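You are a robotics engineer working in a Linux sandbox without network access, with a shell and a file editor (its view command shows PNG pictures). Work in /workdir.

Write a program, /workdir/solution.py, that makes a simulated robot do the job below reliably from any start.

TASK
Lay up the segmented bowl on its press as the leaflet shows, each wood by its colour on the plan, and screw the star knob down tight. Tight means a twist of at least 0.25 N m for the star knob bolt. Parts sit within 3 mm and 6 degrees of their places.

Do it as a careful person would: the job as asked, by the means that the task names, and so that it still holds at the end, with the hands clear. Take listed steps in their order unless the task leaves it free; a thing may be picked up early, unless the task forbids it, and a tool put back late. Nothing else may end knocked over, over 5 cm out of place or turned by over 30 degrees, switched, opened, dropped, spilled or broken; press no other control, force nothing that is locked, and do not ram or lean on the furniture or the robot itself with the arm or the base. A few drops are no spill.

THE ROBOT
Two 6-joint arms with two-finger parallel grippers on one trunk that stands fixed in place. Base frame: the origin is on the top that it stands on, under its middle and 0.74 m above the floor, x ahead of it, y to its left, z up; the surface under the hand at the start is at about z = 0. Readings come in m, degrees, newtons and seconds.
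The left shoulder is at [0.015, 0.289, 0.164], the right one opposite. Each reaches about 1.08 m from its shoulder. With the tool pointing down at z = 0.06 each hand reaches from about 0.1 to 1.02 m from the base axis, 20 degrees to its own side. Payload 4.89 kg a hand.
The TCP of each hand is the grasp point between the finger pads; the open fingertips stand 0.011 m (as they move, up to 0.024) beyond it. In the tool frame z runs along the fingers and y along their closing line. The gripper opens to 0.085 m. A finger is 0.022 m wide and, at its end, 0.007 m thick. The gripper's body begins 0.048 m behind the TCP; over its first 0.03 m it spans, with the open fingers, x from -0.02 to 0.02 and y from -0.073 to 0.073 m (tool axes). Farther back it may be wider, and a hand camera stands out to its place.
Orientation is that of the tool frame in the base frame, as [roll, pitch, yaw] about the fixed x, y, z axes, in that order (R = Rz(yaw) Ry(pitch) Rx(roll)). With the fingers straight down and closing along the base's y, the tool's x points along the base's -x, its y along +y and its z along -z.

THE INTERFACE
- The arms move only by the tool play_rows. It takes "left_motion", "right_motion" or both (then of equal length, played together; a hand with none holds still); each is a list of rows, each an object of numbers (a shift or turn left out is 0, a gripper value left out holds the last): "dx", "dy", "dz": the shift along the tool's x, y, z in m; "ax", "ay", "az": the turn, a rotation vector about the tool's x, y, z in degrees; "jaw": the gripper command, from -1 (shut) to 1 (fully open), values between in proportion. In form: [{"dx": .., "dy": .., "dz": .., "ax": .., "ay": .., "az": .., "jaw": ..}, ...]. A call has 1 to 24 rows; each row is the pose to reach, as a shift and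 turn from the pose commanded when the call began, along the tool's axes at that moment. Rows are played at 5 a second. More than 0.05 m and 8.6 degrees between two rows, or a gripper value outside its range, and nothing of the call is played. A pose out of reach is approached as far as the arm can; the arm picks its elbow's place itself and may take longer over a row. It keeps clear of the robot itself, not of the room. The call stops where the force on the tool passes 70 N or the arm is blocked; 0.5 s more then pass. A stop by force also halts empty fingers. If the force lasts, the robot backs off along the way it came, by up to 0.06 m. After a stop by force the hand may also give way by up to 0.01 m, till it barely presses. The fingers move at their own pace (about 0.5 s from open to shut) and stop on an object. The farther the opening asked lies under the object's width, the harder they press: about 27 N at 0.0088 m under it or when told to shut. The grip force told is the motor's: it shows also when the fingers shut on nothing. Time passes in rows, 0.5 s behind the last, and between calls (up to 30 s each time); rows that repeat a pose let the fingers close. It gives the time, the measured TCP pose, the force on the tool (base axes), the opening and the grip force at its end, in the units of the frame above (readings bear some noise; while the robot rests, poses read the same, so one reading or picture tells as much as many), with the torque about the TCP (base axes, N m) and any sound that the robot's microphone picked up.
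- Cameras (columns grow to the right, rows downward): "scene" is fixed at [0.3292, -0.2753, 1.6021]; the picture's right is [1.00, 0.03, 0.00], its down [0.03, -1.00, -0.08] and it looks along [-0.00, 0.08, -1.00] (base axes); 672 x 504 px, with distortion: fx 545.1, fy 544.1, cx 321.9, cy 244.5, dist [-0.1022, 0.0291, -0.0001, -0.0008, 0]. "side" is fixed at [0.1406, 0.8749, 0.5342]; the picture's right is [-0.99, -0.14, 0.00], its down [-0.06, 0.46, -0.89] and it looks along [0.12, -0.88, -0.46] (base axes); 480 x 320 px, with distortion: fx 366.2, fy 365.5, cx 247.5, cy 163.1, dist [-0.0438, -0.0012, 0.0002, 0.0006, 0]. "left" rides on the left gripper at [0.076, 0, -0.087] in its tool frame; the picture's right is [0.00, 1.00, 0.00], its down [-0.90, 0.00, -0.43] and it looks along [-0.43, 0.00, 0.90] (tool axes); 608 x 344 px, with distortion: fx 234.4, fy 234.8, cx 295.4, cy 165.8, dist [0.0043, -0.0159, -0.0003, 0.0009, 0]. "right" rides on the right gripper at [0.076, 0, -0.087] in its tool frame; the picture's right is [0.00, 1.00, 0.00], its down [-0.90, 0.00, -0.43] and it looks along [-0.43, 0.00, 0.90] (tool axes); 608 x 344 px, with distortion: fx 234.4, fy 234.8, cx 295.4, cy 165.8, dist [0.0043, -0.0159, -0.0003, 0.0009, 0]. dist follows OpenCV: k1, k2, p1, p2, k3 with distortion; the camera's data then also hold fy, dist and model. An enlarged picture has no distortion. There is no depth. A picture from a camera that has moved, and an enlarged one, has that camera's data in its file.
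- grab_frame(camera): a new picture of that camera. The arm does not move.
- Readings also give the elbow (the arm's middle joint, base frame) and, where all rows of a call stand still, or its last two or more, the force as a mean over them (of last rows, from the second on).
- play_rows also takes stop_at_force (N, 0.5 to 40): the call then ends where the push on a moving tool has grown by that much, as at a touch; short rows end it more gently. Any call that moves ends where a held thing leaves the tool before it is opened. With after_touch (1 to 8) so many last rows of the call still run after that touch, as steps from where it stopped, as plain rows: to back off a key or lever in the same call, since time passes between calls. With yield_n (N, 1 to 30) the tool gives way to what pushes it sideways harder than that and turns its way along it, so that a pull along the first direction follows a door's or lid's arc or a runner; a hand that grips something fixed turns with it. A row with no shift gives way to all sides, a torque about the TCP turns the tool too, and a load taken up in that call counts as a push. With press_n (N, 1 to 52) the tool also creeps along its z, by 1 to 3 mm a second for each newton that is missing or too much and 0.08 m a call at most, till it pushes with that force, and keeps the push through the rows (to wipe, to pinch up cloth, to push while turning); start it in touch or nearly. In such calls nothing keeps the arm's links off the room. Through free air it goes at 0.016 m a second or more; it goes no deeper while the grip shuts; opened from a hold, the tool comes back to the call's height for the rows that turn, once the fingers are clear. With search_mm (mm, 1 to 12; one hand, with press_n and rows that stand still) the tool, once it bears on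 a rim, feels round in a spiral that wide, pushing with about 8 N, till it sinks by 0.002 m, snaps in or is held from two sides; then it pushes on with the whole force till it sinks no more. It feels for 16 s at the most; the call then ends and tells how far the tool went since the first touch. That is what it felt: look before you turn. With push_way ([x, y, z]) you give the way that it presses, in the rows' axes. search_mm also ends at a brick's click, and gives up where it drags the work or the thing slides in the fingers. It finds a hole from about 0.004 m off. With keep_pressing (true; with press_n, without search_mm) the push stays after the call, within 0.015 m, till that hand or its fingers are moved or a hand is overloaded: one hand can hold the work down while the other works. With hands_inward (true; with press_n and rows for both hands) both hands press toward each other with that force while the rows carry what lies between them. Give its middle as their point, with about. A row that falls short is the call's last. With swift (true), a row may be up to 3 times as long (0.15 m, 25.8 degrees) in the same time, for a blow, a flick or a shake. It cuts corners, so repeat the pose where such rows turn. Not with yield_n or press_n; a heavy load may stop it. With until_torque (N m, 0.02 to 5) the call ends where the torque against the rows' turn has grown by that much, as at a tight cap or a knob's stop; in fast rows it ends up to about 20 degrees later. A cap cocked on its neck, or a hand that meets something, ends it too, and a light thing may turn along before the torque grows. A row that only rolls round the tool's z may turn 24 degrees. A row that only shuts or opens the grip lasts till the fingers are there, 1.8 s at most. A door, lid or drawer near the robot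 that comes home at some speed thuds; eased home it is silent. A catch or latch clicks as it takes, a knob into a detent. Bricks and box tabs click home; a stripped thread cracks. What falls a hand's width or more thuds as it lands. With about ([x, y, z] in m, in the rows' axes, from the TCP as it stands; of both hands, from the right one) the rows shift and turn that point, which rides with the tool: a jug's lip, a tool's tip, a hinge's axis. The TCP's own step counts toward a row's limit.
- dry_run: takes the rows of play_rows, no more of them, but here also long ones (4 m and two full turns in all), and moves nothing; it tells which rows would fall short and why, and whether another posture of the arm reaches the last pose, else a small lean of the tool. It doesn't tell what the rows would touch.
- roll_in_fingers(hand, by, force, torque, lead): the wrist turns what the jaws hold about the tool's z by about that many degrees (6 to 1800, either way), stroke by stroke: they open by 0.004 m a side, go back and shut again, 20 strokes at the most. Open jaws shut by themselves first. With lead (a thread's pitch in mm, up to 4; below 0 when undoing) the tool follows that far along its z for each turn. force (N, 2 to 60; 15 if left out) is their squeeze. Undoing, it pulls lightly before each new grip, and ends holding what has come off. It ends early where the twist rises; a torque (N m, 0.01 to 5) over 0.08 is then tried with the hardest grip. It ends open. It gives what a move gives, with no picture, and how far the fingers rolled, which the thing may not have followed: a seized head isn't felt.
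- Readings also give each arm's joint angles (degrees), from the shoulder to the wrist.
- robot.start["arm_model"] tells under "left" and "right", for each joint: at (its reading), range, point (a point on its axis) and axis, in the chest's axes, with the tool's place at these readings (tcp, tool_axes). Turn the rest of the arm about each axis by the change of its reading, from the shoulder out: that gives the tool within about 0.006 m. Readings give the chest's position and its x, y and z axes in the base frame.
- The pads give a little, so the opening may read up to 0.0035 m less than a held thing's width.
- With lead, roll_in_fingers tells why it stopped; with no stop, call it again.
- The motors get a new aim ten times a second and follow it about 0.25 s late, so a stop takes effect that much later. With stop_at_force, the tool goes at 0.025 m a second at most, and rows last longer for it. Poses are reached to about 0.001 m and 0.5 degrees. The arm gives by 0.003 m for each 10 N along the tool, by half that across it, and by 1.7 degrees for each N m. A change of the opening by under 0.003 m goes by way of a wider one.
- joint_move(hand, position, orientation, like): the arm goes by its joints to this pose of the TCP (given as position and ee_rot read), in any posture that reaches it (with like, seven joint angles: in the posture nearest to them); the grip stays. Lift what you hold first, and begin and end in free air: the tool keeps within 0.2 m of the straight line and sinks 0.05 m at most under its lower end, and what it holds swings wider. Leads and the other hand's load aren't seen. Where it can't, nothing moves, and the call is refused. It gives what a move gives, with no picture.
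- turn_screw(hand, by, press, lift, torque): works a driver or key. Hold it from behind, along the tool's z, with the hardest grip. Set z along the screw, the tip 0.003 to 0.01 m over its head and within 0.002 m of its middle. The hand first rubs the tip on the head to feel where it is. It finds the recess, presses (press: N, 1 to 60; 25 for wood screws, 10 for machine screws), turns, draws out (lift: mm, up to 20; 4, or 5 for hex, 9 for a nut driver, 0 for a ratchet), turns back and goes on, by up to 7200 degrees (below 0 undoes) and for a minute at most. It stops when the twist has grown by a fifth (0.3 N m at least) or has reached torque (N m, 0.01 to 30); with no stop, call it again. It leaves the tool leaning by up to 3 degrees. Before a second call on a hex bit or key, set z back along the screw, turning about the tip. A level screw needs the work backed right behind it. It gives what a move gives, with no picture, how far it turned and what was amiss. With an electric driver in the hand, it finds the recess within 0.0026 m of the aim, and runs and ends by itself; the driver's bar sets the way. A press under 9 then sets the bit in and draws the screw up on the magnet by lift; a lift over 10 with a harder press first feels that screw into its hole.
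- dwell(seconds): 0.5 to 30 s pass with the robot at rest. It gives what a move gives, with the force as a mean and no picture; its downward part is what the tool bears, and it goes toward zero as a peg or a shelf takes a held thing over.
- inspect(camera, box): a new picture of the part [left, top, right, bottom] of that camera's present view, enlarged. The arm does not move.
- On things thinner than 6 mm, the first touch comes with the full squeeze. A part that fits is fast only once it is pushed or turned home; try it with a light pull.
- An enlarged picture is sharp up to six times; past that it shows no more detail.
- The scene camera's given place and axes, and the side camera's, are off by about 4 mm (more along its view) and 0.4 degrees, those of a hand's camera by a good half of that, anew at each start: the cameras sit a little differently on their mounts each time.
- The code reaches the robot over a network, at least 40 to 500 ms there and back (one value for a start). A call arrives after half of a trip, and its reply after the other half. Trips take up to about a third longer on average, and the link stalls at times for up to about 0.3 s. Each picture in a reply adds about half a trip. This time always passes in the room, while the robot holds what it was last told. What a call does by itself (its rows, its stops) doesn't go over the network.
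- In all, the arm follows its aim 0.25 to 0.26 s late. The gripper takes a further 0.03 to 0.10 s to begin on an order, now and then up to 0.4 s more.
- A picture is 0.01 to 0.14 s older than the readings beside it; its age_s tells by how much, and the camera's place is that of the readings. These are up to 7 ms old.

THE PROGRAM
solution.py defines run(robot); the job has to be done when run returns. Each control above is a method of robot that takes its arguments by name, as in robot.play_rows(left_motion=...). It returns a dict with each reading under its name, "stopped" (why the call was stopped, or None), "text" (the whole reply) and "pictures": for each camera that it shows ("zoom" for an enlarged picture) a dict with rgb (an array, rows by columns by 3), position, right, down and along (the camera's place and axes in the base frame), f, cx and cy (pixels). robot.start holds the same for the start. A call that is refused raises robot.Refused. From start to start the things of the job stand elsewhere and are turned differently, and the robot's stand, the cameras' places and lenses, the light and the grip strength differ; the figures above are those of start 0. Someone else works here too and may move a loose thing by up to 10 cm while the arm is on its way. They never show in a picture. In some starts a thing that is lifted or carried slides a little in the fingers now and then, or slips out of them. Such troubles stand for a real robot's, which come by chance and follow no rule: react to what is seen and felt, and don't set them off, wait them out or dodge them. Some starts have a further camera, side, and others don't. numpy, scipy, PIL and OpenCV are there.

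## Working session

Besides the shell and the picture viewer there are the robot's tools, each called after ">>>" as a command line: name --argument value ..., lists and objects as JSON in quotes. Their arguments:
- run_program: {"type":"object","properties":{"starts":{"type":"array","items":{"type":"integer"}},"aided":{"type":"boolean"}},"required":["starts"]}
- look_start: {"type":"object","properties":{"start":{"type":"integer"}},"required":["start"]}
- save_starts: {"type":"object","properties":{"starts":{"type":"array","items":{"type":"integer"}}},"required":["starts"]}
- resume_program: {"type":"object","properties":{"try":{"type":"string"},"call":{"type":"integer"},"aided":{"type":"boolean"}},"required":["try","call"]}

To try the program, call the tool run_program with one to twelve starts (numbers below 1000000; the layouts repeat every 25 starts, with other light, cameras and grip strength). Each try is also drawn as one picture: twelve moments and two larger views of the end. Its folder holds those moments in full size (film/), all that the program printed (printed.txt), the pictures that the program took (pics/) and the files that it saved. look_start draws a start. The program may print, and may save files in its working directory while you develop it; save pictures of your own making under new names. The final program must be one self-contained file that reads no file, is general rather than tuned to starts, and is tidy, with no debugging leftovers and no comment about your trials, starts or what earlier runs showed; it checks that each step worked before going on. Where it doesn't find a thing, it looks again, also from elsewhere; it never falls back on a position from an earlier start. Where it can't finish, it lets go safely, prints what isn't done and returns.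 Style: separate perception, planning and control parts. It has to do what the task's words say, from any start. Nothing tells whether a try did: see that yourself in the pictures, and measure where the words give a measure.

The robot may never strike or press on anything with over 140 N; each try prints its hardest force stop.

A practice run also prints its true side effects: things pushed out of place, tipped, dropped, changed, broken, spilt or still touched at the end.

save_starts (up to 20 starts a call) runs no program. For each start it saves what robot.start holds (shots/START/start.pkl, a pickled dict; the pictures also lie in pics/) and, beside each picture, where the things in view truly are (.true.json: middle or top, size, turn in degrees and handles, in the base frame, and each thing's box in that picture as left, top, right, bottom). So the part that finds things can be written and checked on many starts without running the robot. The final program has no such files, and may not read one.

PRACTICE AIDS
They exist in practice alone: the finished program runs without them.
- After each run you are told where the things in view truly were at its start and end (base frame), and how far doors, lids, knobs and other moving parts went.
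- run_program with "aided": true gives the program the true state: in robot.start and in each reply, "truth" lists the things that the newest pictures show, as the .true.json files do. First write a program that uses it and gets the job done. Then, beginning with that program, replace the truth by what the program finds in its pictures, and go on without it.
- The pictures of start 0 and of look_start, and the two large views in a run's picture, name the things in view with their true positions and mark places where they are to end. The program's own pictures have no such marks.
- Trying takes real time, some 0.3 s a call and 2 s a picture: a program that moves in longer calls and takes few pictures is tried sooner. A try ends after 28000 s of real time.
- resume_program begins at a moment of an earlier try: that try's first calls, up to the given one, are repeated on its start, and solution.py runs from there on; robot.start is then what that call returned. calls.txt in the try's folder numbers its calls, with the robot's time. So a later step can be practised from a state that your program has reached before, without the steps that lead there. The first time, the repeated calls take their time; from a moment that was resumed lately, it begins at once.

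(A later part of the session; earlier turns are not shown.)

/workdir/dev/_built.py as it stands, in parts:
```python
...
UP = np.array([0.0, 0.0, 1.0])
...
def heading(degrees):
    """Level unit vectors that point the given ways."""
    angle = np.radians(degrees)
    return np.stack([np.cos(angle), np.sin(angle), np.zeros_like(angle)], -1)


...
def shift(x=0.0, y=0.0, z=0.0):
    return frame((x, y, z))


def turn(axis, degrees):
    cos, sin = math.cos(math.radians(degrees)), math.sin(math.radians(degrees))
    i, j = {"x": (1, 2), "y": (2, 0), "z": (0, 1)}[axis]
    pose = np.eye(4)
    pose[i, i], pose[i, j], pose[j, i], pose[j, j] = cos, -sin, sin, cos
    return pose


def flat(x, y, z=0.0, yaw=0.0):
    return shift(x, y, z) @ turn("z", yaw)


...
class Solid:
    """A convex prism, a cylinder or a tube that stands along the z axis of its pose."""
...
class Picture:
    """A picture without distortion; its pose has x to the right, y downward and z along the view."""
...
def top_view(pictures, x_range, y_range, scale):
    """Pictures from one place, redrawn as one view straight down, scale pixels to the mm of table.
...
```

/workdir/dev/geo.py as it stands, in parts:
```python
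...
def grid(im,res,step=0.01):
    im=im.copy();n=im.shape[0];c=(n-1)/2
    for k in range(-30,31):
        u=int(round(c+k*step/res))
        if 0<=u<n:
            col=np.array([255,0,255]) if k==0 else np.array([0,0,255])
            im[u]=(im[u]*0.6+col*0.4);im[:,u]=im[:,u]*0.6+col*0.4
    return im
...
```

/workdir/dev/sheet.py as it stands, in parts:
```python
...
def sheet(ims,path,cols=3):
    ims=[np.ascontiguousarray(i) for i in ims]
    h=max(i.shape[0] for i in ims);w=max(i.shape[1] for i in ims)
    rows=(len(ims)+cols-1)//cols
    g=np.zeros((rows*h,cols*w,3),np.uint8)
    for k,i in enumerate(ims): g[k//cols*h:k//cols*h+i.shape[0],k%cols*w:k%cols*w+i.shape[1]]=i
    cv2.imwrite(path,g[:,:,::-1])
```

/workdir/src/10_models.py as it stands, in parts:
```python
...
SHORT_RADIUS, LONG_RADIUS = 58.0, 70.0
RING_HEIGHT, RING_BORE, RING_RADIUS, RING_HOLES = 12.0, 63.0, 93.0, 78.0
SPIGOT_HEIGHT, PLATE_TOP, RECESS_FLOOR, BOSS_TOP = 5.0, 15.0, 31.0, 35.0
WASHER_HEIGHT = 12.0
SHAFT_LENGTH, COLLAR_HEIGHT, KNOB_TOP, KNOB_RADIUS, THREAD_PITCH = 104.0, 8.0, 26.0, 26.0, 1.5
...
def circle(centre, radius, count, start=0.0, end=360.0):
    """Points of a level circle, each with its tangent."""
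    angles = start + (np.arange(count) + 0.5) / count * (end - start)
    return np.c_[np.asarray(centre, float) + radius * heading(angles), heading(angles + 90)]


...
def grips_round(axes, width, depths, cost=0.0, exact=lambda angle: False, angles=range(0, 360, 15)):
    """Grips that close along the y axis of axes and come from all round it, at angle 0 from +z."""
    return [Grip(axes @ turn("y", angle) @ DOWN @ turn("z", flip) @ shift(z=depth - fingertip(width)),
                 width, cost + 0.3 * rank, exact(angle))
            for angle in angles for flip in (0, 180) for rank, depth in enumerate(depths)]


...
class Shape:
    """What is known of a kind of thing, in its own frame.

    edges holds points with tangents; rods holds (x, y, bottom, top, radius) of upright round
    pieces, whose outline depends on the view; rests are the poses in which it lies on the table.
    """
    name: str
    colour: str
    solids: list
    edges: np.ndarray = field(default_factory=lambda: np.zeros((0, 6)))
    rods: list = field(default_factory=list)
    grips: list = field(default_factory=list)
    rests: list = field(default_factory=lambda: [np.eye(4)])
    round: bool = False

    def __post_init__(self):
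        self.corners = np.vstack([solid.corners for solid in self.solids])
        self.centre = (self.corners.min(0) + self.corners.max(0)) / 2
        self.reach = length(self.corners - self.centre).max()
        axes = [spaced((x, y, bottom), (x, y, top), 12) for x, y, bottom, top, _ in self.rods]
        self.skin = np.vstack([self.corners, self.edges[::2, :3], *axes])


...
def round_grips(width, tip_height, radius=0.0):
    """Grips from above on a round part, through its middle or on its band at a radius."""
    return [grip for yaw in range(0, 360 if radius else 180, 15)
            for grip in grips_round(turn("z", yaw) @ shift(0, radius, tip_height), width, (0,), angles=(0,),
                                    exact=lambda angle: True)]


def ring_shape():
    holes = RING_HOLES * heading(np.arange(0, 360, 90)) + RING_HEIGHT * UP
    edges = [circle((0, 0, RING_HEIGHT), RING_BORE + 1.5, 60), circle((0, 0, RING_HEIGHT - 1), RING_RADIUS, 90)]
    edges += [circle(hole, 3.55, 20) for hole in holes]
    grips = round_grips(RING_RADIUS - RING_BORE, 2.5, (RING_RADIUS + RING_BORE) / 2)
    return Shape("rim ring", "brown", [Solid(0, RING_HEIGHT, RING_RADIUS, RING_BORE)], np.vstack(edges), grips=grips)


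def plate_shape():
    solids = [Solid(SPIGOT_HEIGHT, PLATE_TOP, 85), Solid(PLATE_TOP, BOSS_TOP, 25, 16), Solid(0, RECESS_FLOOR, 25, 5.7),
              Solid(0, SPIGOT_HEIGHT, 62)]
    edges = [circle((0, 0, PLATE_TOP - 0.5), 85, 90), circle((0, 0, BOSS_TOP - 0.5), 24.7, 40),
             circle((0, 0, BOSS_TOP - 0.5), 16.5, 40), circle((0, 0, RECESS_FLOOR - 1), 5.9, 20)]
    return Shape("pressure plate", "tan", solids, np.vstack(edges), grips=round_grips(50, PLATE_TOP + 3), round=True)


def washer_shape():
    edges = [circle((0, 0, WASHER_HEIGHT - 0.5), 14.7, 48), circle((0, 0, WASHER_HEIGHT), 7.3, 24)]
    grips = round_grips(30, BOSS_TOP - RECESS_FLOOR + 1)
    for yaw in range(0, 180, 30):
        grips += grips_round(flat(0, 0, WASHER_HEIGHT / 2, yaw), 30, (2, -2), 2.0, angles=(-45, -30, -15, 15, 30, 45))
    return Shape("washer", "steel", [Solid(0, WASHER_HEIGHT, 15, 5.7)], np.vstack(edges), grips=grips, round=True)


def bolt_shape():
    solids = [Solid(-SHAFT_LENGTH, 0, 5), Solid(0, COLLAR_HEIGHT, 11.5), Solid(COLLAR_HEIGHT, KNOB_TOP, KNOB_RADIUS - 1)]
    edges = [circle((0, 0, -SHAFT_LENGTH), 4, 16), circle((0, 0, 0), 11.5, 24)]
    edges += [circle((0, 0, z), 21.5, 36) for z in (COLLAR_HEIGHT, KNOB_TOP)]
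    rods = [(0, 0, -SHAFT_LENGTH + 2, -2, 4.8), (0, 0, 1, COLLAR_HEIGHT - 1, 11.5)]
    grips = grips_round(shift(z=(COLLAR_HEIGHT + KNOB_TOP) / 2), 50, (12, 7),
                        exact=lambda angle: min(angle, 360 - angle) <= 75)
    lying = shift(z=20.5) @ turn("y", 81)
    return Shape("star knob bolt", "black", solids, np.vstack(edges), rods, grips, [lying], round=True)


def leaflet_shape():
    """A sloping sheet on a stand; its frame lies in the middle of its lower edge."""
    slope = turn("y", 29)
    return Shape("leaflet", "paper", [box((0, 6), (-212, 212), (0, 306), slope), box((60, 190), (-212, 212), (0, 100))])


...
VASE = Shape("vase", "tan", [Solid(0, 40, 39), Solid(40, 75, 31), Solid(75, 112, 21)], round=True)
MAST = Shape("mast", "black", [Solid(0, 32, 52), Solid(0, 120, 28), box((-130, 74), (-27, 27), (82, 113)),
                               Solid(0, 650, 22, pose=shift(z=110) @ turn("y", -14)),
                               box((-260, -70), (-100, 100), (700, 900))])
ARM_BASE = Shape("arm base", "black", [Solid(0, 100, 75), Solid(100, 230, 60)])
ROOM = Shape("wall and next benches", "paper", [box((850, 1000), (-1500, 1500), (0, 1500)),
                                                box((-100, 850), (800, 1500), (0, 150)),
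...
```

```bash
cd /workdir; cat src/30_kinematics.py src/31_space.py src/40_control.py; cat dev/build.py dev/S.py dev/V.py dev/t_survey.py
```

```text
# ======================================================================================
# Planning
# ======================================================================================

JOINT_LOW = np.array([-166.0, -60.0, 12.0, -60.0, 25.0, -171.0])
JOINT_HIGH = np.array([166.0, 100.0, 160.0, 265.0, 155.0, 171.0])
UPPER_ARM, FOREARM, WRIST_OFFSET, WRIST_DROP, TOOL_LENGTH = 425.0, 392.0, 134.0, 100.0, 242.0
SHOULDER_OFFSET = 138.0
MIRROR = np.diag([1.0, -1.0, 1.0, 1.0])


class Chain:
    """The kinematics of one arm; the left one is the right one's mirror image."""

    def __init__(self, shoulder):
        self.mirror = MIRROR if shoulder[1] > 0 else np.eye(4)
        self.shoulder = np.asarray(shoulder, float)
        self.origin = carry(self.mirror, shoulder)

    def _links(self, joints):
        pan, lift, bend, nod, yaw, roll = np.radians(np.atleast_2d(joints)).T[..., None]
        ahead = np.c_[np.cos(pan), np.sin(pan), 0 * pan]
        side = np.c_[-np.sin(pan), np.cos(pan), 0 * pan]

        def pitched(angle):
            return np.sin(angle) * ahead + np.cos(angle) * UP

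        normal, drop = pitched(lift + bend - nod), pitched(lift + bend - nod + np.pi / 2)
        along = np.cos(yaw) * side - np.sin(yaw) * normal
        elbow = self.origin + UPPER_ARM * pitched(lift)
        wrist = elbow + FOREARM * pitched(lift + bend)
        hinge = wrist + WRIST_OFFSET * side + WRIST_DROP * drop
        x_axis = -drop * np.cos(roll) - np.cross(along, drop) * np.sin(roll)
        tool = np.tile(np.eye(4), (len(pan), 1, 1))
        tool[:, :3] = np.stack([x_axis, np.cross(along, x_axis), along, hinge + TOOL_LENGTH * along], -1)
        return side, drop, along, elbow, wrist, hinge, self.mirror @ tool @ self.mirror

    def tools(self, joints):
        return self._links(joints)[-1]

    def joints(self, tools):
        """The joint angles for tool poses, elbow up; rows of NaN where out of reach."""
        tools = self.mirror @ np.reshape(tools, (-1, 4, 4)) @ self.mirror
        x_axis, along = tools[:, :3, 0], tools[:, :3, 2]
        hinge = tools[:, :3, 3] - TOOL_LENGTH * along - self.origin
        with np.errstate(invalid="ignore", divide="ignore"):
            pan = np.arctan2(hinge[:, 1], hinge[:, 0]) - np.arcsin(WRIST_OFFSET / length(hinge[:, :2]))
            ahead = heading(np.degrees(pan))
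            side = np.cross(UP, ahead)
            yaw = np.arccos(np.sum(along * side, 1))
            normal = (np.cos(yaw)[:, None] * side - along) / np.sin(yaw)[:, None]
            drop = np.cross(side, normal)
            wrist = hinge - WRIST_DROP * drop
            out, up = np.sum(wrist * ahead, 1), wrist[:, 2]
            bend = np.arccos((out**2 + up**2 - UPPER_ARM**2 - FOREARM**2) / (2 * UPPER_ARM * FOREARM))
            lift = np.arctan2(out, up) - np.arctan2(FOREARM * np.sin(bend), UPPER_ARM + FOREARM * np.cos(bend))
            nod = lift + bend - np.arctan2(np.sum(normal * ahead, 1), normal[:, 2])
            roll = np.arctan2(-np.sum(x_axis * np.cross(along, drop), 1), -np.sum(x_axis * drop, 1))
            joints = np.degrees(np.c_[pan, lift, bend, nod, yaw, roll])
            joints = JOINT_LOW + (joints - JOINT_LOW) % 360
            joints[~np.all(joints <= JOINT_HIGH, 1)] = np.nan
        return joints

    def limbs(self, joints):
        """Each limb as (centres, radius) of a row of balls, for every row of joint angles."""
        side, drop, along, elbow, wrist, hinge, _ = self._links(joints)
        origin = np.broadcast_to(self.origin, side.shape)
        out = SHOULDER_OFFSET * side
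        capsules = {
            "shoulder": (origin, origin + out + 15 * side, 66, 4),
            "upper arm": (origin + out, elbow + out, 58, 9),
            "elbow": (elbow + out + 15 * side, elbow, 64, 4),
            "forearm": (elbow + 7 * side, wrist + 7 * side, 47, 10),
            "wrist 1": (wrist - 12 * side, wrist + WRIST_OFFSET * side, 45, 5),
            "wrist 2": (hinge - (WRIST_DROP + 12) * drop, hinge, 44, 4),
            "wrist 3": (hinge - 20 * along, hinge + 80 * along, 43, 4),
        }
        return {name: (carry(self.mirror, spaced(start, end, count).swapaxes(0, 1)), radius)
                for name, (start, end, radius, count) in capsules.items()}


ARM_MARGIN, ROBOT_MARGIN, TRAVEL_MARGIN = 10.0, 9.0, 24.0
PARKED = np.array([-160.0, 15.0, 85.0, 100.0, 90.0, 0.0])


def as_balls(limbs, names):
    """Some limbs as centres (poses x balls x 3) and radii."""
    chosen = [limbs[name] for name in names]
    return (np.concatenate([centres for centres, _ in chosen], 1),
            np.concatenate([np.full(centres.shape[1], radius) for centres, radius in chosen]))


def between_balls(centres, radii, others, other_radii):
    """For each pose, the least room between two sets of balls."""
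    squares = (np.sum(centres**2, -1)[:, :, None] + np.sum(others**2, -1)[:, None]
               - 2 * centres @ others.swapaxes(1, 2))
    return np.min(np.sqrt(np.maximum(squares, 0)) - radii[:, None] - other_radii, (1, 2))


def room_to_things(centres, radii, things, horizon=40.0):
    """For each pose, the least room between balls and things, up to the horizon."""
    room = np.full(len(centres), horizon)
    lowest = centres[..., 2] - radii
    for thing in things:
        poses, balls = np.nonzero(lowest < carry(thing.pose, thing.shape.corners)[:, 2].max() + horizon)
        points = centres[poses, balls]
        near = length(points - thing.centre) < thing.shape.reach + radii[balls] + horizon
        if near.any():
            np.minimum.at(room, poses[near], thing.distance(points[near]) - radii[balls[near]])
    return room


@dataclass
class Space:
    """The room that one arm has, with its fingers at an opening and perhaps a load between them."""
    chain: Chain
    things: list
    other_arm: tuple
    opening: float
    load: np.ndarray = field(default_factory=lambda: np.zeros((0, 3)))

    def room(self, joints):
        """For each row of joint angles, the least room anywhere; far below zero where out of reach."""
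        joints = np.atleast_2d(joints)
        room = np.full(len(joints), -99.0)
        valid = ~np.isnan(joints[:, 0])
        if valid.any():
            room[valid] = self._room(joints[valid])
        return room

    def _room(self, joints):
        tools, limbs = self.chain.tools(joints), self.chain.limbs(joints)
        balls = np.vstack([hand_balls(self.opening), np.c_[self.load, np.full(len(self.load), 2.0)]])
        hand = balls[:, :3] @ tools[:, :3, :3].swapaxes(1, 2) + tools[:, None, :3, 3]
        arm, arm_radii = as_balls(limbs, ("upper arm", "elbow", "forearm", "wrist 1", "wrist 2", "wrist 3"))
        centres, radii = np.concatenate([hand, arm], 1), np.r_[balls[:, 3], arm_radii + ARM_MARGIN]
        bases = [thing for thing in self.things if thing.shape is ARM_BASE]
        rest = [thing for thing in self.things if thing.shape is not ARM_BASE]
        wrist, wrist_radii = as_balls(limbs, ("wrist 2", "wrist 3"))
        front, front_radii = np.concatenate([hand, wrist], 1), np.r_[balls[:, 3], wrist_radii]
        robot = np.min([room_to_things(front, front_radii, bases),
                        between_balls(centres, radii, *self.other_arm),
                        between_balls(hand, balls[:, 3], *as_balls(limbs, ("forearm",))),
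                        between_balls(front, front_radii, *as_balls(limbs, ("shoulder", "upper arm"))) - 15], 0)
        table = np.min(centres[..., 2] - radii, 1)
        return np.min([room_to_things(centres, radii, rest), robot - ROBOT_MARGIN, table + 1], 0)

    def room_along(self, tools):
        return self.room(self.chain.joints(tools))

    def sweep(self, way, step=12.0):
        """Joint angles at short steps along a way through joint space."""
        pieces = [way[:1]]
        for start, end in zip(way, way[1:]):
            span = np.abs(end - start) @ np.radians([800, 800, 550, 350, 300, 150])
            pieces.append(spaced(start, end, 2 + int(span / step))[1:])
        return np.vstack(pieces)

    def _is_free(self, way, ends):
        """Whether a way keeps the travel margin, which may shrink towards its two ends."""
        for step in (80.0, 14.0):
            joints = self.sweep(way, step)
            places = self.chain.tools(joints)[:, :3, 3]
            needed = np.min([room - 2 + 0.2 * length(places - place) for place, room in ends], 0)
            if np.any(self.room(joints) < np.minimum(needed, TRAVEL_MARGIN)):
                return False
        return True

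    def _raised(self, tool, height, sideways=(0, 0)):
        return self.chain.joints(shift(*sideways, max(0.0, height - tool[2, 3])) @ tool)[0]

    def _ways(self, start, goal):
        """Ways to try: straight, then ever higher, then by random detours."""
        first, last = self.chain.tools([start, goal])
        yield [start, goal]
        for height in (130, 165, 200, 250, 320, 400):
            yield [start, self._raised(first, height), self._raised(last, height), goal]
        chance = np.random.default_rng(0)
        for attempt in range(500):
            ends = [self._raised(tool, chance.uniform(120, 400), chance.normal(0, 50, 2)) for tool in (first, last)]
            middle = (ends[0] + ends[1]) / 2 + chance.normal(0, (15, 15, 15, 0, 0, 40))
            middle[3] += middle[1] + middle[2] - (ends[0] + ends[1])[1:3].sum() / 2
            yield [start, ends[0], *[np.clip(middle, JOINT_LOW, JOINT_HIGH)] * (attempt % 2), ends[1], goal]

    def route(self, start, goal):
        """A free way between two sets of joint angles, or None."""
        ends = list(zip(self.chain.tools([start, goal])[:, :3, 3], self.room([start, goal])))
        for way in self._ways(start, goal):
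            way = np.array(way)
            if not np.isnan(way).any() and self._is_free(way, ends):
                return way
        return None


# ======================================================================================
# Control
# ======================================================================================

ROW_STEP, ROW_SWING, ROWS_PER_CALL = 44.0, 7.8, 21


class Link:
    """The robot's controls, with its newest readings."""

    def __init__(self, robot):
        self.robot, self.reading = robot, dict(robot.start)

    def call(self, control, **arguments):
        try:
            reply = getattr(self.robot, control)(**arguments)
        except self.robot.Refused as refusal:
            raise Trouble(f"{control} was refused: {refusal}") from None
        self.reading.update(reply)
        return reply

    def lens(self, camera):
        """A camera's whole view, as it was at the start."""
        return Picture.from_reply(self.robot.start["pictures"][camera])

    def cameras(self):
        return [name for name in self.robot.start["pictures"] if name not in ("left", "right")]

    def enlarge(self, camera, corners):
        reply = self.call("inspect", camera=camera, box=[int(round(value)) for value in corners])
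        return Picture.from_reply(reply["pictures"]["zoom"])


class Arm:
    """One arm with its gripper and camera. Every motion starts from the measured pose."""

    def __init__(self, link, side):
        self.link, self.side = link, side
        foot = np.add(link.reading["chest position"], link.reading["arm_model"][side]["point"][0])
        self.chain = Chain(1000 * foot)
        self.lens = link.lens(side)
        self.offset = np.zeros(3)
        self.camera_error = np.eye(4)

    def _read(self, name):
        return np.array(self.link.reading[f"{self.side}_{name}"], float)

    @property
    def pose(self):
        rotation = Rotation.from_euler("xyz", self._read("ee_rot"), degrees=True).as_matrix()
        return frame(1000 * self._read("position") - self.offset, rotation)

    @property
    def joints(self):
        return np.delete(self._read("joint angles"), 2)

    @property
    def opening(self):
        return 1000 * float(self._read("finger_gap"))

    @property
    def force(self):
        return self._read("wrist_force")

    @property
    def torque(self):
        return self._read("torque")

    def balls(self):
        """The whole arm as it stands: centres (1 x balls x 3) and radii."""
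        limbs, hand = self.chain.limbs(self.joints), hand_balls(self.opening)
        centres, radii = as_balls(limbs, limbs)
        return np.concatenate([centres, carry(self.pose, hand[:, :3])[None], ], 1), np.r_[radii, hand[:, 3]]

    def _rows(self, poses, opening=None):
        back, rows = inverse(self.pose), []
        for pose in poses:
            twist = to_twist(back @ pose) * (0.001, 0.001, 0.001, 1, 1, 1)
            rows.append(dict(zip(("dx", "dy", "dz", "ax", "ay", "az"), map(float, twist))))
            if opening is not None:
                rows[-1]["jaw"] = float(np.clip(2 * opening / FULL_OPENING - 1, -1, 1))
        return {f"{self.side}_motion": rows}

    def play(self, poses, opening=None, **options):
        """Passes through poses, a row each; returns why the robot stopped early, or None."""
        for first in range(0, len(poses), ROWS_PER_CALL):
            part = poses[first:first + ROWS_PER_CALL]
            stopped = self.link.call("play_rows", **self._rows(part, opening), **options)["stopped"]
            if stopped:
                return stopped
            distance, angle = apart(self.pose, part[-1])
            if first + ROWS_PER_CALL < len(poses) and (distance > 6 or angle > 3):
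                return "the arm fell short"
        return None

    def can_pass(self, poses):
        """Whether the robot's own guard lets the tool pass through poses."""
        return "fall short" not in self.link.call("dry_run", **self._rows(poses))["text"]

    def move(self, target, step=ROW_STEP, opening=None, **options):
        """Goes straight to a pose; returns why the robot stopped early, or None."""
        return self.play(straight(self.pose, target, step, ROW_SWING), opening, **options)

    def settle(self, target, tolerance=0.5, tries=4):
        """Works off what is left of a move; the joints creep in small steps."""
        for _ in range(tries):
            distance, angle = apart(self.pose, target)
            if distance < tolerance and angle < tolerance:
                return
            self.move(target)

    def travel(self, space, goal, opening=None):
        """Goes through free air to a set of joint angles."""
        for _ in range(3):
            way = space.route(self.joints, goal)
            if way is None:
                raise Trouble(f"the {self.side} arm finds no free way")
            poses = []
            for leg in zip(way, way[1:]):
                poses += thinned(self.chain.tools(space.sweep(np.array(leg), 4.0)))
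            stopped = self.play(poses, opening)
            if stopped and "fell short" not in stopped:
                raise Trouble(f"the {self.side} arm stopped on its way: {stopped}")
            if np.abs(self.joints - goal).max() < 4:
                return
        raise Trouble(f"the {self.side} arm did not arrive")

    def set_opening(self, opening):
        return self.play([self.pose] * 3, opening)

    def look(self, points, border=8.0):
        """An enlarged picture from the hand's camera that holds the points."""
        lens = self.lens.placed(self.pose @ CAMERA_MOUNT @ self.camera_error)
        picture = self.link.enlarge(self.side, lens.frame_round(points, border))
        return picture.placed(picture.pose @ self.camera_error)


def thinned(poses):
    """As few of closely spaced poses as make rows; the last comes twice, so that no corner is cut."""
    kept = [poses[0]]
    for pose, following in zip(poses[1:], poses[2:]):
        distance, angle = apart(kept[-1], following)
        if distance > ROW_STEP - 6 or angle > ROW_SWING - 0.8:
            kept.append(pose)
    moves = apart(poses[0], poses[-1]) > (0.1, 0.1) or len(kept) > 1
    return kept[1:] + [poses[-1]] * (2 if moves else 0)
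import glob,sys
def source(extra=None,upto='99'):
    s=''.join(open(f).read() for f in sorted(glob.glob('/workdir/src/[0-9]*.py')) if f.split('/')[-1][:2]<=upto)
    for e in (extra or []): s+='\n\n'+open(e).read()
    return s
if __name__=='__main__':
    open('/workdir/solution.py','w').write(source(sys.argv[1:]))
import build
open('/workdir/dev/_built.py','w').write(build.source())
from _built import *
import pickle,json,time,glob
from sheet import sheet
np.set_printoptions(suppress=True,precision=2,linewidth=170)
from S import *
def draw(pic,things,balls=np.zeros((0,4)),k=1.5,others=()):
    im=cv2.resize(pic.rgb,None,fx=k,fy=k,interpolation=cv2.INTER_CUBIC)
    for t in things:
        e=outline(t,pic.eye) if len(t.shape.edges) else np.c_[t.shape.corners,t.shape.corners]
        P=carry(t.pose,e[:,:3]);s=in_sight(P,pic.eye,[t,*others],balls)
        for u in pic.project(P[s]):
            if abs(u).max()<4000: cv2.circle(im,tuple(np.round(((u+.5)*k-.5)*8).astype(int)),7,(255,0,255),-1,cv2.LINE_AA,3)
    return im
def toolballs(T,g):
    b=hand_balls(g);return np.c_[carry(T,b[:,:3]),b[:,3]]
def old(run):
    D=pickle.load(open(f'../runs/{run}_start1/data.pkl','rb'))
    for d in D:
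        d['P']=Picture.from_reply(d['pic']);h=d['hand']
        d['T']=frame(np.array(d['last'][h+'_position'])*1000,Rotation.from_euler('xyz',d['last'][h+'_ee_rot'],degrees=True).as_matrix())
        d['balls']=toolballs(d['T'],d['last'][h+'_finger_gap']*1000)
    return D
def run(robot):
    import pickle
    link=Link(robot);arms=[Arm(link,s) for s in('left','right')]
    things=[Thing(MAST,np.eye(4)),Thing(ROOM,np.eye(4))]+[Thing(ARM_BASE,shift(*a.chain.shoulder[:2])) for a in arms]
    clutter=Shape('x','',[box((290,850),(-700,700),(0,115)),box((-100,850),(-700,700),(0,40))]);
    things+=[Thing(clutter,np.eye(4)),Thing(Shape('l','',[box((0,6),(-300,300),(0,306),turn('y',29))]),shift(590,150))]
    for a,b in (arms,arms[::-1]):
        sp=Space(a.chain,things,b.balls(),a.opening)
        print(a.side,a.joints,a.pose[:3,3],sp.room([a.joints,PARKED]))
        print(sp.route(a.joints,PARKED))
        a.travel(sp,PARKED);print(a.joints,link.reading['time_s'])
    L=link.lens('scene');w,h=L.size;tiles=[]
    for i in range(3):
        for j in range(3):
            tiles.append(link.enlarge('scene',[max(0,i*w/3-6),max(0,j*h/3-5),min(w,(i+1)*w/3+6),min(h,(j+1)*h/3+5)]))
    pickle.dump(dict(tiles=[(t.rgb,t.pose,t.focal,t.centre) for t in tiles],reading={k:v for k,v in link.reading.items() if k!='pictures'},full=link.call('grab_frame',camera='scene')['pictures']['scene']),open('survey.pkl','wb'))
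```

```bash
cd /workdir; ls runs/009_start0 runs/009_start0/pics shots shots/0 shots/0/pics; cat runs/009_start0/calls.txt | head -30; cat dev/sheet.py; cat shots/0/pics/000_scene.true.json | head -c 2500
```

```text
runs/009_start0:
calls.txt
film
film.png
pics
printed.txt
solution.py
survey.pkl

runs/009_start0/pics:
000_left.json
000_left.png
000_right.json
000_right.png
000_scene.json
000_scene.png
000_side.json
000_side.png
010_zoom.json
010_zoom.png
011_zoom.json
011_zoom.png
012_zoom.json
012_zoom.png
013_zoom.json
013_zoom.png
014_zoom.json
014_zoom.png
015_zoom.json
015_zoom.png
016_zoom.json
016_zoom.png
017_zoom.json
017_zoom.png
018_zoom.json
018_zoom.png
019_scene.json
019_scene.png

shots:
0
1
10
11
12
13
14
15
16
17
18
19
2
3
4
5
6
7
8
9

shots/0:
pics
start.pkl

shots/0/pics:
000_left.json
000_left.png
000_left.true.json
000_right.json
000_right.png
000_right.true.json
000_scene.json
000_scene.png
000_scene.true.json
000_side.json
000_side.png
000_side.true.json
1 4.9 s play_rows
2 9.7 s play_rows
3 12.2 s play_rows
4 17.1 s play_rows
5 21.9 s play_rows
6 22.6 s play_rows
7 22.7 s inspect
8 22.9 s inspect
9 22.9 s inspect
10 23.0 s inspect
11 23.1 s inspect
12 23.2 s inspect
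13 23.3 s inspect
14 23.4 s inspect
15 23.5 s inspect
16 23.6 s grab_frame
import pickle,sys,cv2,numpy as np
def sheet(ims,path,cols=3):
    ims=[np.ascontiguousarray(i) for i in ims]
    h=max(i.shape[0] for i in ims);w=max(i.shape[1] for i in ims)
    rows=(len(ims)+cols-1)//cols
    g=np.zeros((rows*h,cols*w,3),np.uint8)
    for k,i in enumerate(ims): g[k//cols*h:k//cols*h+i.shape[0],k%cols*w:k%cols*w+i.shape[1]]=i
    cv2.imwrite(path,g[:,:,::-1])
{"time_s": 0.0, "things": [{"name": "short cream segment", "centre": [0.178, -0.009, 0.016], "size": [0.059, 0.028, 0.031], "yaw": 112.0, "tilt": 0, "foot_top_z": [0.0, 0.031], "box": [265, 190, 279, 210]}, {"name": "short brown segment", "centre": [0.255, 0.13, 0.016], "size": [0.059, 0.028, 0.031], "yaw": -74.0, "tilt": 0, "foot_top_z": [0.0, 0.031], "box": [294, 142, 308, 163]}, {"name": "short cream segment", "centre": [0.098, 0.287, 0.016], "size": [0.059, 0.028, 0.031], "yaw": 166.0, "tilt": 0, "foot_top_z": [0.0, 0.031], "box": [239, 94, 259, 109]}, {"name": "short brown segment", "centre": [0.324, 0.161, 0.016], "size": [0.059, 0.028, 0.031], "yaw": -68.0, "tilt": 0, "foot_top_z": [0.0, 0.031], "box": [317, 133, 332, 152]}, {"name": "short cream segment", "centre": [0.139, 0.142, 0.016], "size": [0.059, 0.028, 0.031], "yaw": -157.0, "tilt": 0, "foot_top_z": [0.0, 0.031], "box": [253, 141, 273, 157]}, {"name": "short brown segment", "centre": [0.35, 0.021, 0.016], "size": [0.059, 0.028, 0.031], "yaw": -90.0, "tilt": 0, "foot_top_z": [0.0, 0.031], "box": [326, 180, 336, 200]}, {"name": "short cream segment", "centre": [0.282, 0.047, 0.016], "size": [0.059, 0.028, 0.031], "yaw": -65.0, "tilt": 0, "foot_top_z": [0.0, 0.031], "box": [301, 170, 317, 188]}, {"name": "short brown segment", "centre": [0.326, 0.38, 0.016], "size":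 [0.059, 0.028, 0.031], "yaw": 97.0, "tilt": 0, "foot_top_z": [0.0, 0.031], "box": [321, 64, 332, 85]}, {"name": "long red segment", "centre": [0.426, 0.053, 0.016], "size": [0.069, 0.03, 0.031], "yaw": -95.0, "tilt": 0, "foot_top_z": [0.0, 0.031], "box": [350, 169, 363, 193]}, {"name": "long cream segment", "centre": [0.545, 0.101, 0.011], "size": [0.069, 0.03, 0.022], "yaw": -70.0, "tilt": 0, "foot_top_z": [0.0, 0.022], "box": [390, 153, 406, 176]}, {"name": "long red segment", "centre": [0.421, 0.236, 0.016], "size": [0.069, 0.03, 0.031], "yaw": -90.0, "tilt": 0, "foot_top_z": [0.0, 0.031], "box": [351, 109, 362, 133]}, {"name": "long cream segment", "centre": [0.327, 0.247, 0.011], "size": [0.069, 0.03, 0.022], "yaw": -116.0, "tilt": 0, "foot_top_z": [0.0, 0.022], "box": [317, 106, 335, 129]}, {"name": "long red segment", "centre": [0.555, -0.062, 0.016], "size": [0.069, 0.03, 0.031], "yaw": -82.0, "tilt": 0, "foot_top_z": [0.0, 0.031], "box": [393, 207, 407, 231]}, {"name": "long cream segment", "centre": [0.47, 0.147, 0.011], "size": [0.069, 0.03, 0.022], "yaw": -91.0, "tilt": 0, "foot_top_z": [0.0, 0.022], "box": [366, 138, 3
```

View /workdir/start0/pics/000_scene.png

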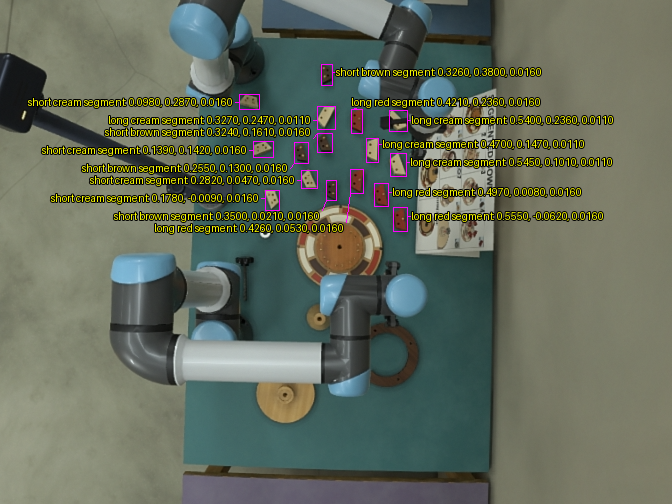

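```bash
cd /workdir/dev; cat > m6.py <<'EOF'
from S import *
ims=[]
for s in (0,5,9,4):
    D=pickle.load(open(f'../runs/009_start{s}/survey.pkl','rb'))
    tiles=[Picture(*t) for t in D['tiles']]
    v=top_view(tiles,(-20,780),(-680,520),0.8)
    ims.append(v.rgb)
    print(tiles[0].rgb.shape,tiles[0].focal,tiles[0].eye)
sheet(ims,'a.png',4)
EOF
python m6.py
```

```text
(506, 672, 3) 1482.2 [ 329.2 -275.3 1602.1]
(506, 672, 3) 1753.6 [-101.7  -98.8 1154.3]
(506, 672, 3) 1190.8 [  81.9 -129.1 1153.5]
(506, 672, 3) 1510.1 [ 119.4 -162.3 1179.6]
```

View /workdir/dev/a.png

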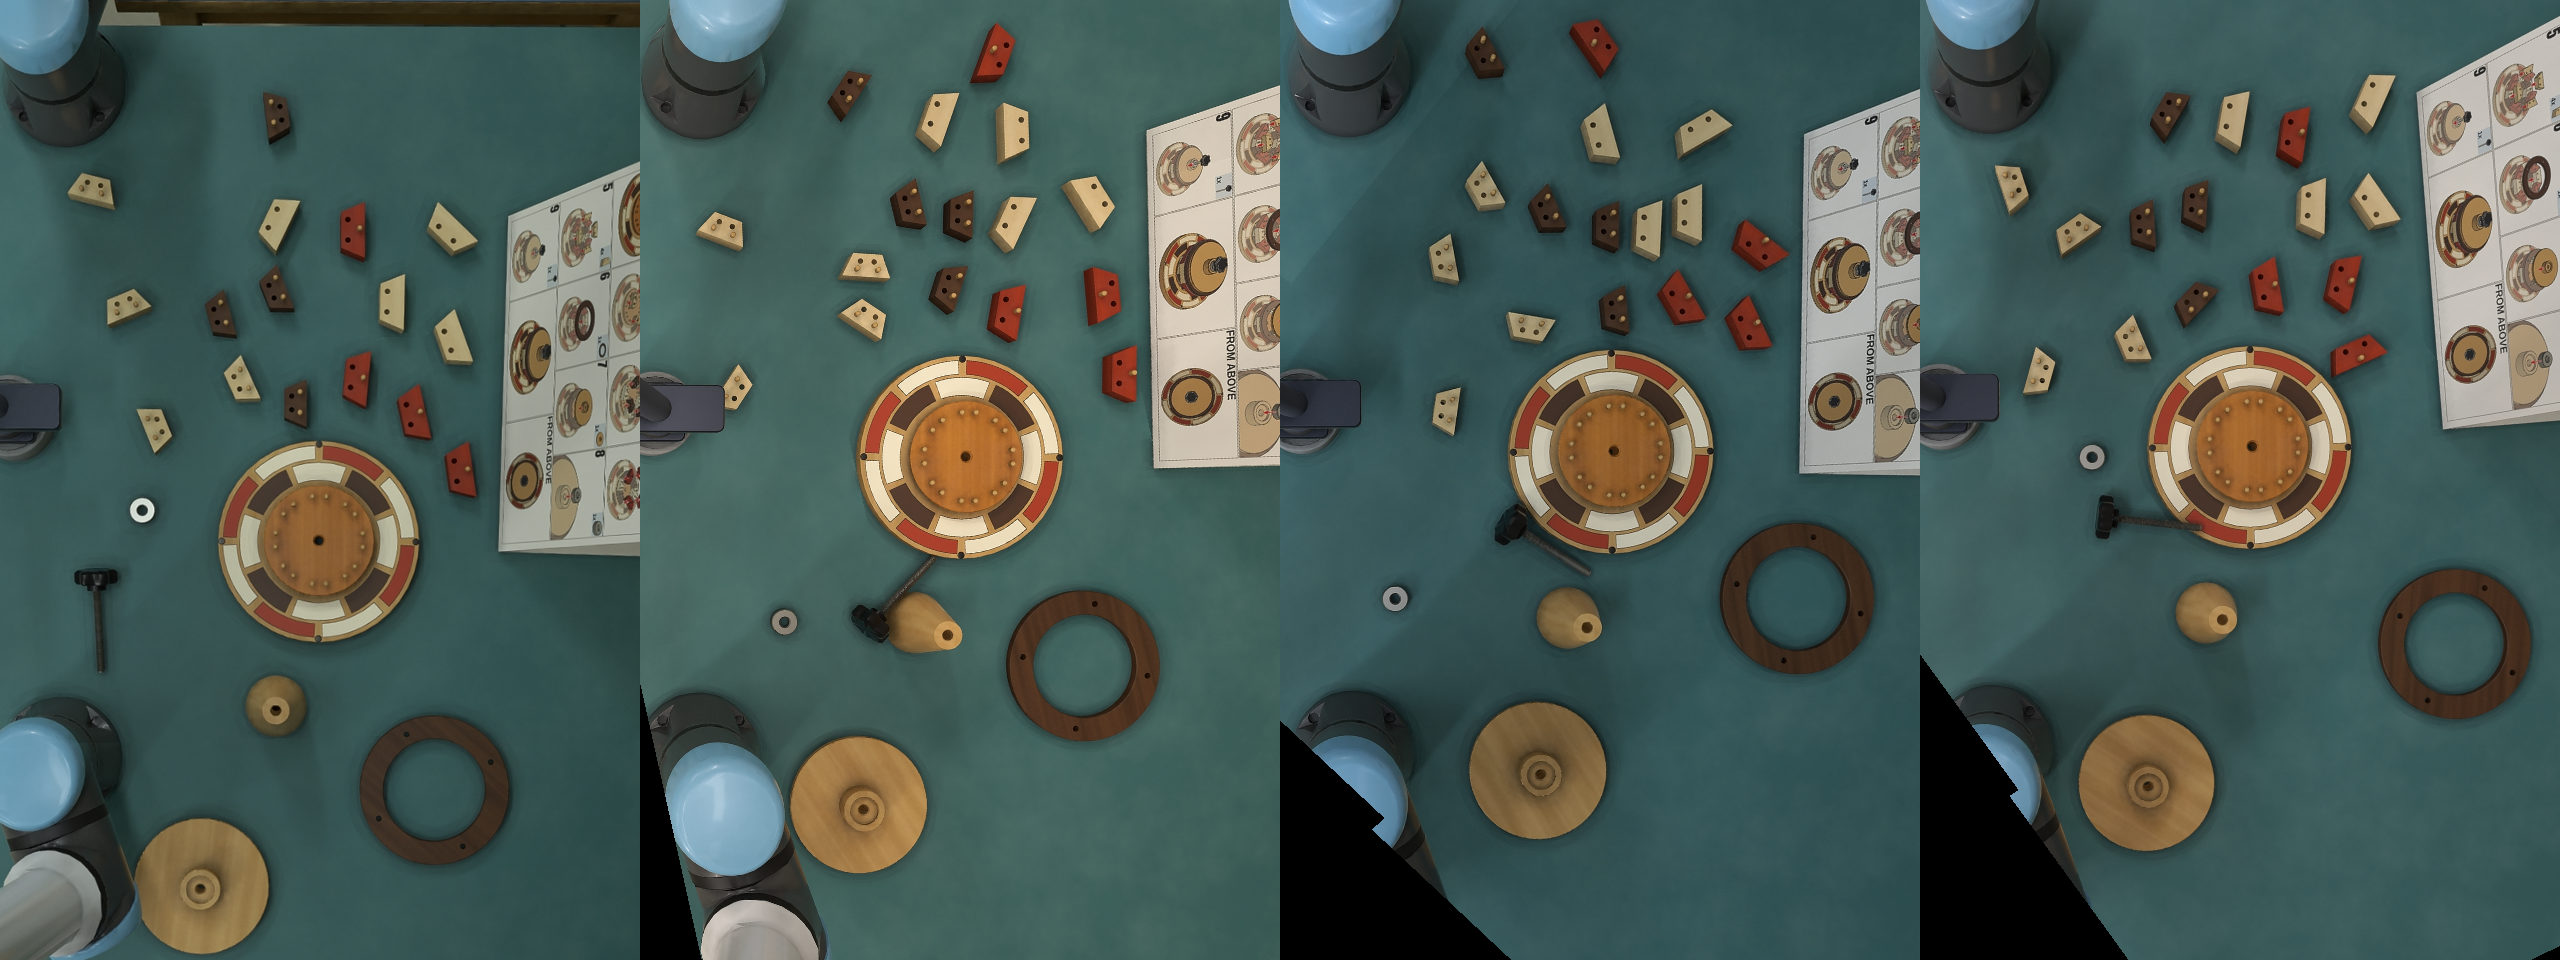

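```bash
cd /workdir; python - <<'EOF'
import re
p='src/10_models.py';s=open(p).read()
s=s.replace('''RING_HEIGHT, RING_BORE, RING_RADIUS, RING_HOLES = 12.0, 63.0, 93.0, 78.0
SPIGOT_HEIGHT, PLATE_TOP, RECESS_FLOOR, BOSS_TOP = 5.0, 15.0, 31.0, 35.0
''','''RING_HEIGHT, RING_BORE, RING_RADIUS, RING_HOLES = 12.0, 63.5, 93.0, 78.0
SPIGOT_HEIGHT, PLATE_TOP, RECESS_FLOOR, BOSS_TOP = 6.0, 15.0, 32.0, 36.0
''')
a=s.index('def ring_shape');b=s.index('def leaflet_shape')
s=s[:a]+'''def ring_shape():
    holes = RING_HOLES * heading(np.arange(0, 360, 90)) + RING_HEIGHT * UP
    solids = [Solid(0, RING_HEIGHT - 1, RING_RADIUS, RING_BORE), Solid(0, RING_HEIGHT, RING_RADIUS - 1, RING_BORE + 1)]
    edges = [circle((0, 0, RING_HEIGHT), RING_BORE + 1, 60), circle((0, 0, RING_HEIGHT - 1), RING_RADIUS, 90)]
    edges += [circle(hole, 3.55, 20) for hole in holes]
    grips = round_grips(RING_RADIUS - RING_BORE, 2.5, (RING_RADIUS + RING_BORE) / 2)
    return Shape("rim ring", "brown", solids, np.vstack(edges), grips=grips, period=90)


def plate_shape():
    solids = [Solid(SPIGOT_HEIGHT, PLATE_TOP - 1, 84.2), Solid(0, PLATE_TOP, 62, 6), Solid(0, BOSS_TOP - 1, 25, 17),
              Solid(0, BOSS_TOP, 24, 18), Solid(0, RECESS_FLOOR, 25, 7.3)]
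    edges = [circle((0, 0, PLATE_TOP - 1), 84.2, 90), circle((0, 0, BOSS_TOP - 1), 25, 40),
             circle((0, 0, BOSS_TOP), 17.8, 40), circle((0, 0, RECESS_FLOOR - 1.5), 5.73, 20)]
    return Shape("pressure plate", "tan", solids, np.vstack(edges), grips=round_grips(50, PLATE_TOP + 3), period=0)


def washer_shape():
    solids = [Solid(0, WASHER_HEIGHT - 1, 16, 7.3), Solid(0, WASHER_HEIGHT, 15, 7.3)]
    edges = [circle((0, 0, WASHER_HEIGHT), 15, 48), circle((0, 0, WASHER_HEIGHT), 7.3, 24)]
    grips = round_grips(32, BOSS_TOP - RECESS_FLOOR + 1)
    for yaw in range(0, 180, 30):
        grips += grips_round(flat(0, 0, WASHER_HEIGHT / 2, yaw), 32, (2, -2), 2.0, angles=(-45, -30, -15, 15, 30, 45))
    return Shape("washer", "grey", solids, np.vstack(edges), grips=grips, period=0)


def bolt_shape():
    solids = [Solid(-SHAFT_LENGTH, 0, 4.6), Solid(0, COLLAR_HEIGHT, 11.5), Solid(COLLAR_HEIGHT, KNOB_TOP, 21.5),
              Solid(COLLAR_HEIGHT + 3, KNOB_TOP - 3, KNOB_RADIUS - 1)]
    edges = [circle((0, 0, -SHAFT_LENGTH), 4, 16), circle((0, 0, 0), 11.5, 24)]
    edges += [circle((0, 0, z), 21.5, 36) for z in (COLLAR_HEIGHT, KNOB_TOP)]
    rods = [(0, 0, -SHAFT_LENGTH + 2, -2, 4.6), (0, 0, 1, COLLAR_HEIGHT - 1, 11.5)]
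    grips = grips_round(shift(z=(COLLAR_HEIGHT + KNOB_TOP) / 2), 50, (12, 7),
                        exact=lambda angle: min(angle, 360 - angle) <= 75)
    lying = shift(z=21.8) @ turn("y", 80.5)
    return Shape("star knob bolt", "grey", solids, np.vstack(edges), rods, grips, [lying])


'''+s[b:]
s=s.replace('''    pieces, whose outline depends on the view; rests are the poses in which it lies on the table.
''','''    pieces, whose outline depends on the view; rests are the poses in which it lies on the table,
    where it looks the same again after a turn by period.
''').replace('''    round: bool = False
''','''    period: float = 360.0
''').replace('round=True','period=0')
s=s.replace('MAST = Shape("mast", "black"','MAST = Shape("mast", "grey"').replace('Shape("arm base", "black"','Shape("arm base", "grey"').replace('Shape("wall and next benches", "paper"','Shape("wall and next benches", "grey"').replace('Shape("leaflet", "paper"','Shape("leaflet", "grey"')
open(p,'w').write(s)
EOF
cd dev; cat > m7.py <<'EOF'
from S import *
import matplotlib; matplotlib.use('Agg')
import matplotlib.pyplot as plt
fig,ax=plt.subplots(1,2,figsize=(16,8))
for s in (0,2,3,4,5,7,9,10,11,12,15,19):
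    D=pickle.load(open(f'../runs/009_start{s}/survey.pkl','rb'))
    v=top_view([Picture(*t) for t in D['tiles']],(120,720),(-650,480),0.5)
    L=np.log(v.smooth+4);F=np.dstack([L[...,0]-L[...,1],L[...,2]-L[...,1],L[...,1]])
    F-=np.median(F.reshape(-1,3),0)
    g=np.max(np.abs(cv2.Laplacian(F,cv2.CV_32F)),-1)<0.12
    k=np.flatnonzero((g&(F[...,0]>0.08)).ravel());k=np.random.choice(k,2500)
    c=v.rgb.reshape(-1,3)[k]/255;f=F.reshape(-1,3)[k]
    ax[0].scatter(f[:,0],f[:,1],c=c,s=3);ax[1].scatter(f[:,0],f[:,2],c=c,s=3)
for a in ax:a.grid();a.set_facecolor('#9bd')
plt.tight_layout();plt.savefig('a.png',dpi=80)
EOF
python m7.py 2>&1 | tail -3
```

```text
    import matplotlib; matplotlib.use('Agg')
    ^^^^^^^^^^^^^^^^^
ModuleNotFoundError: No module named 'matplotlib'
```

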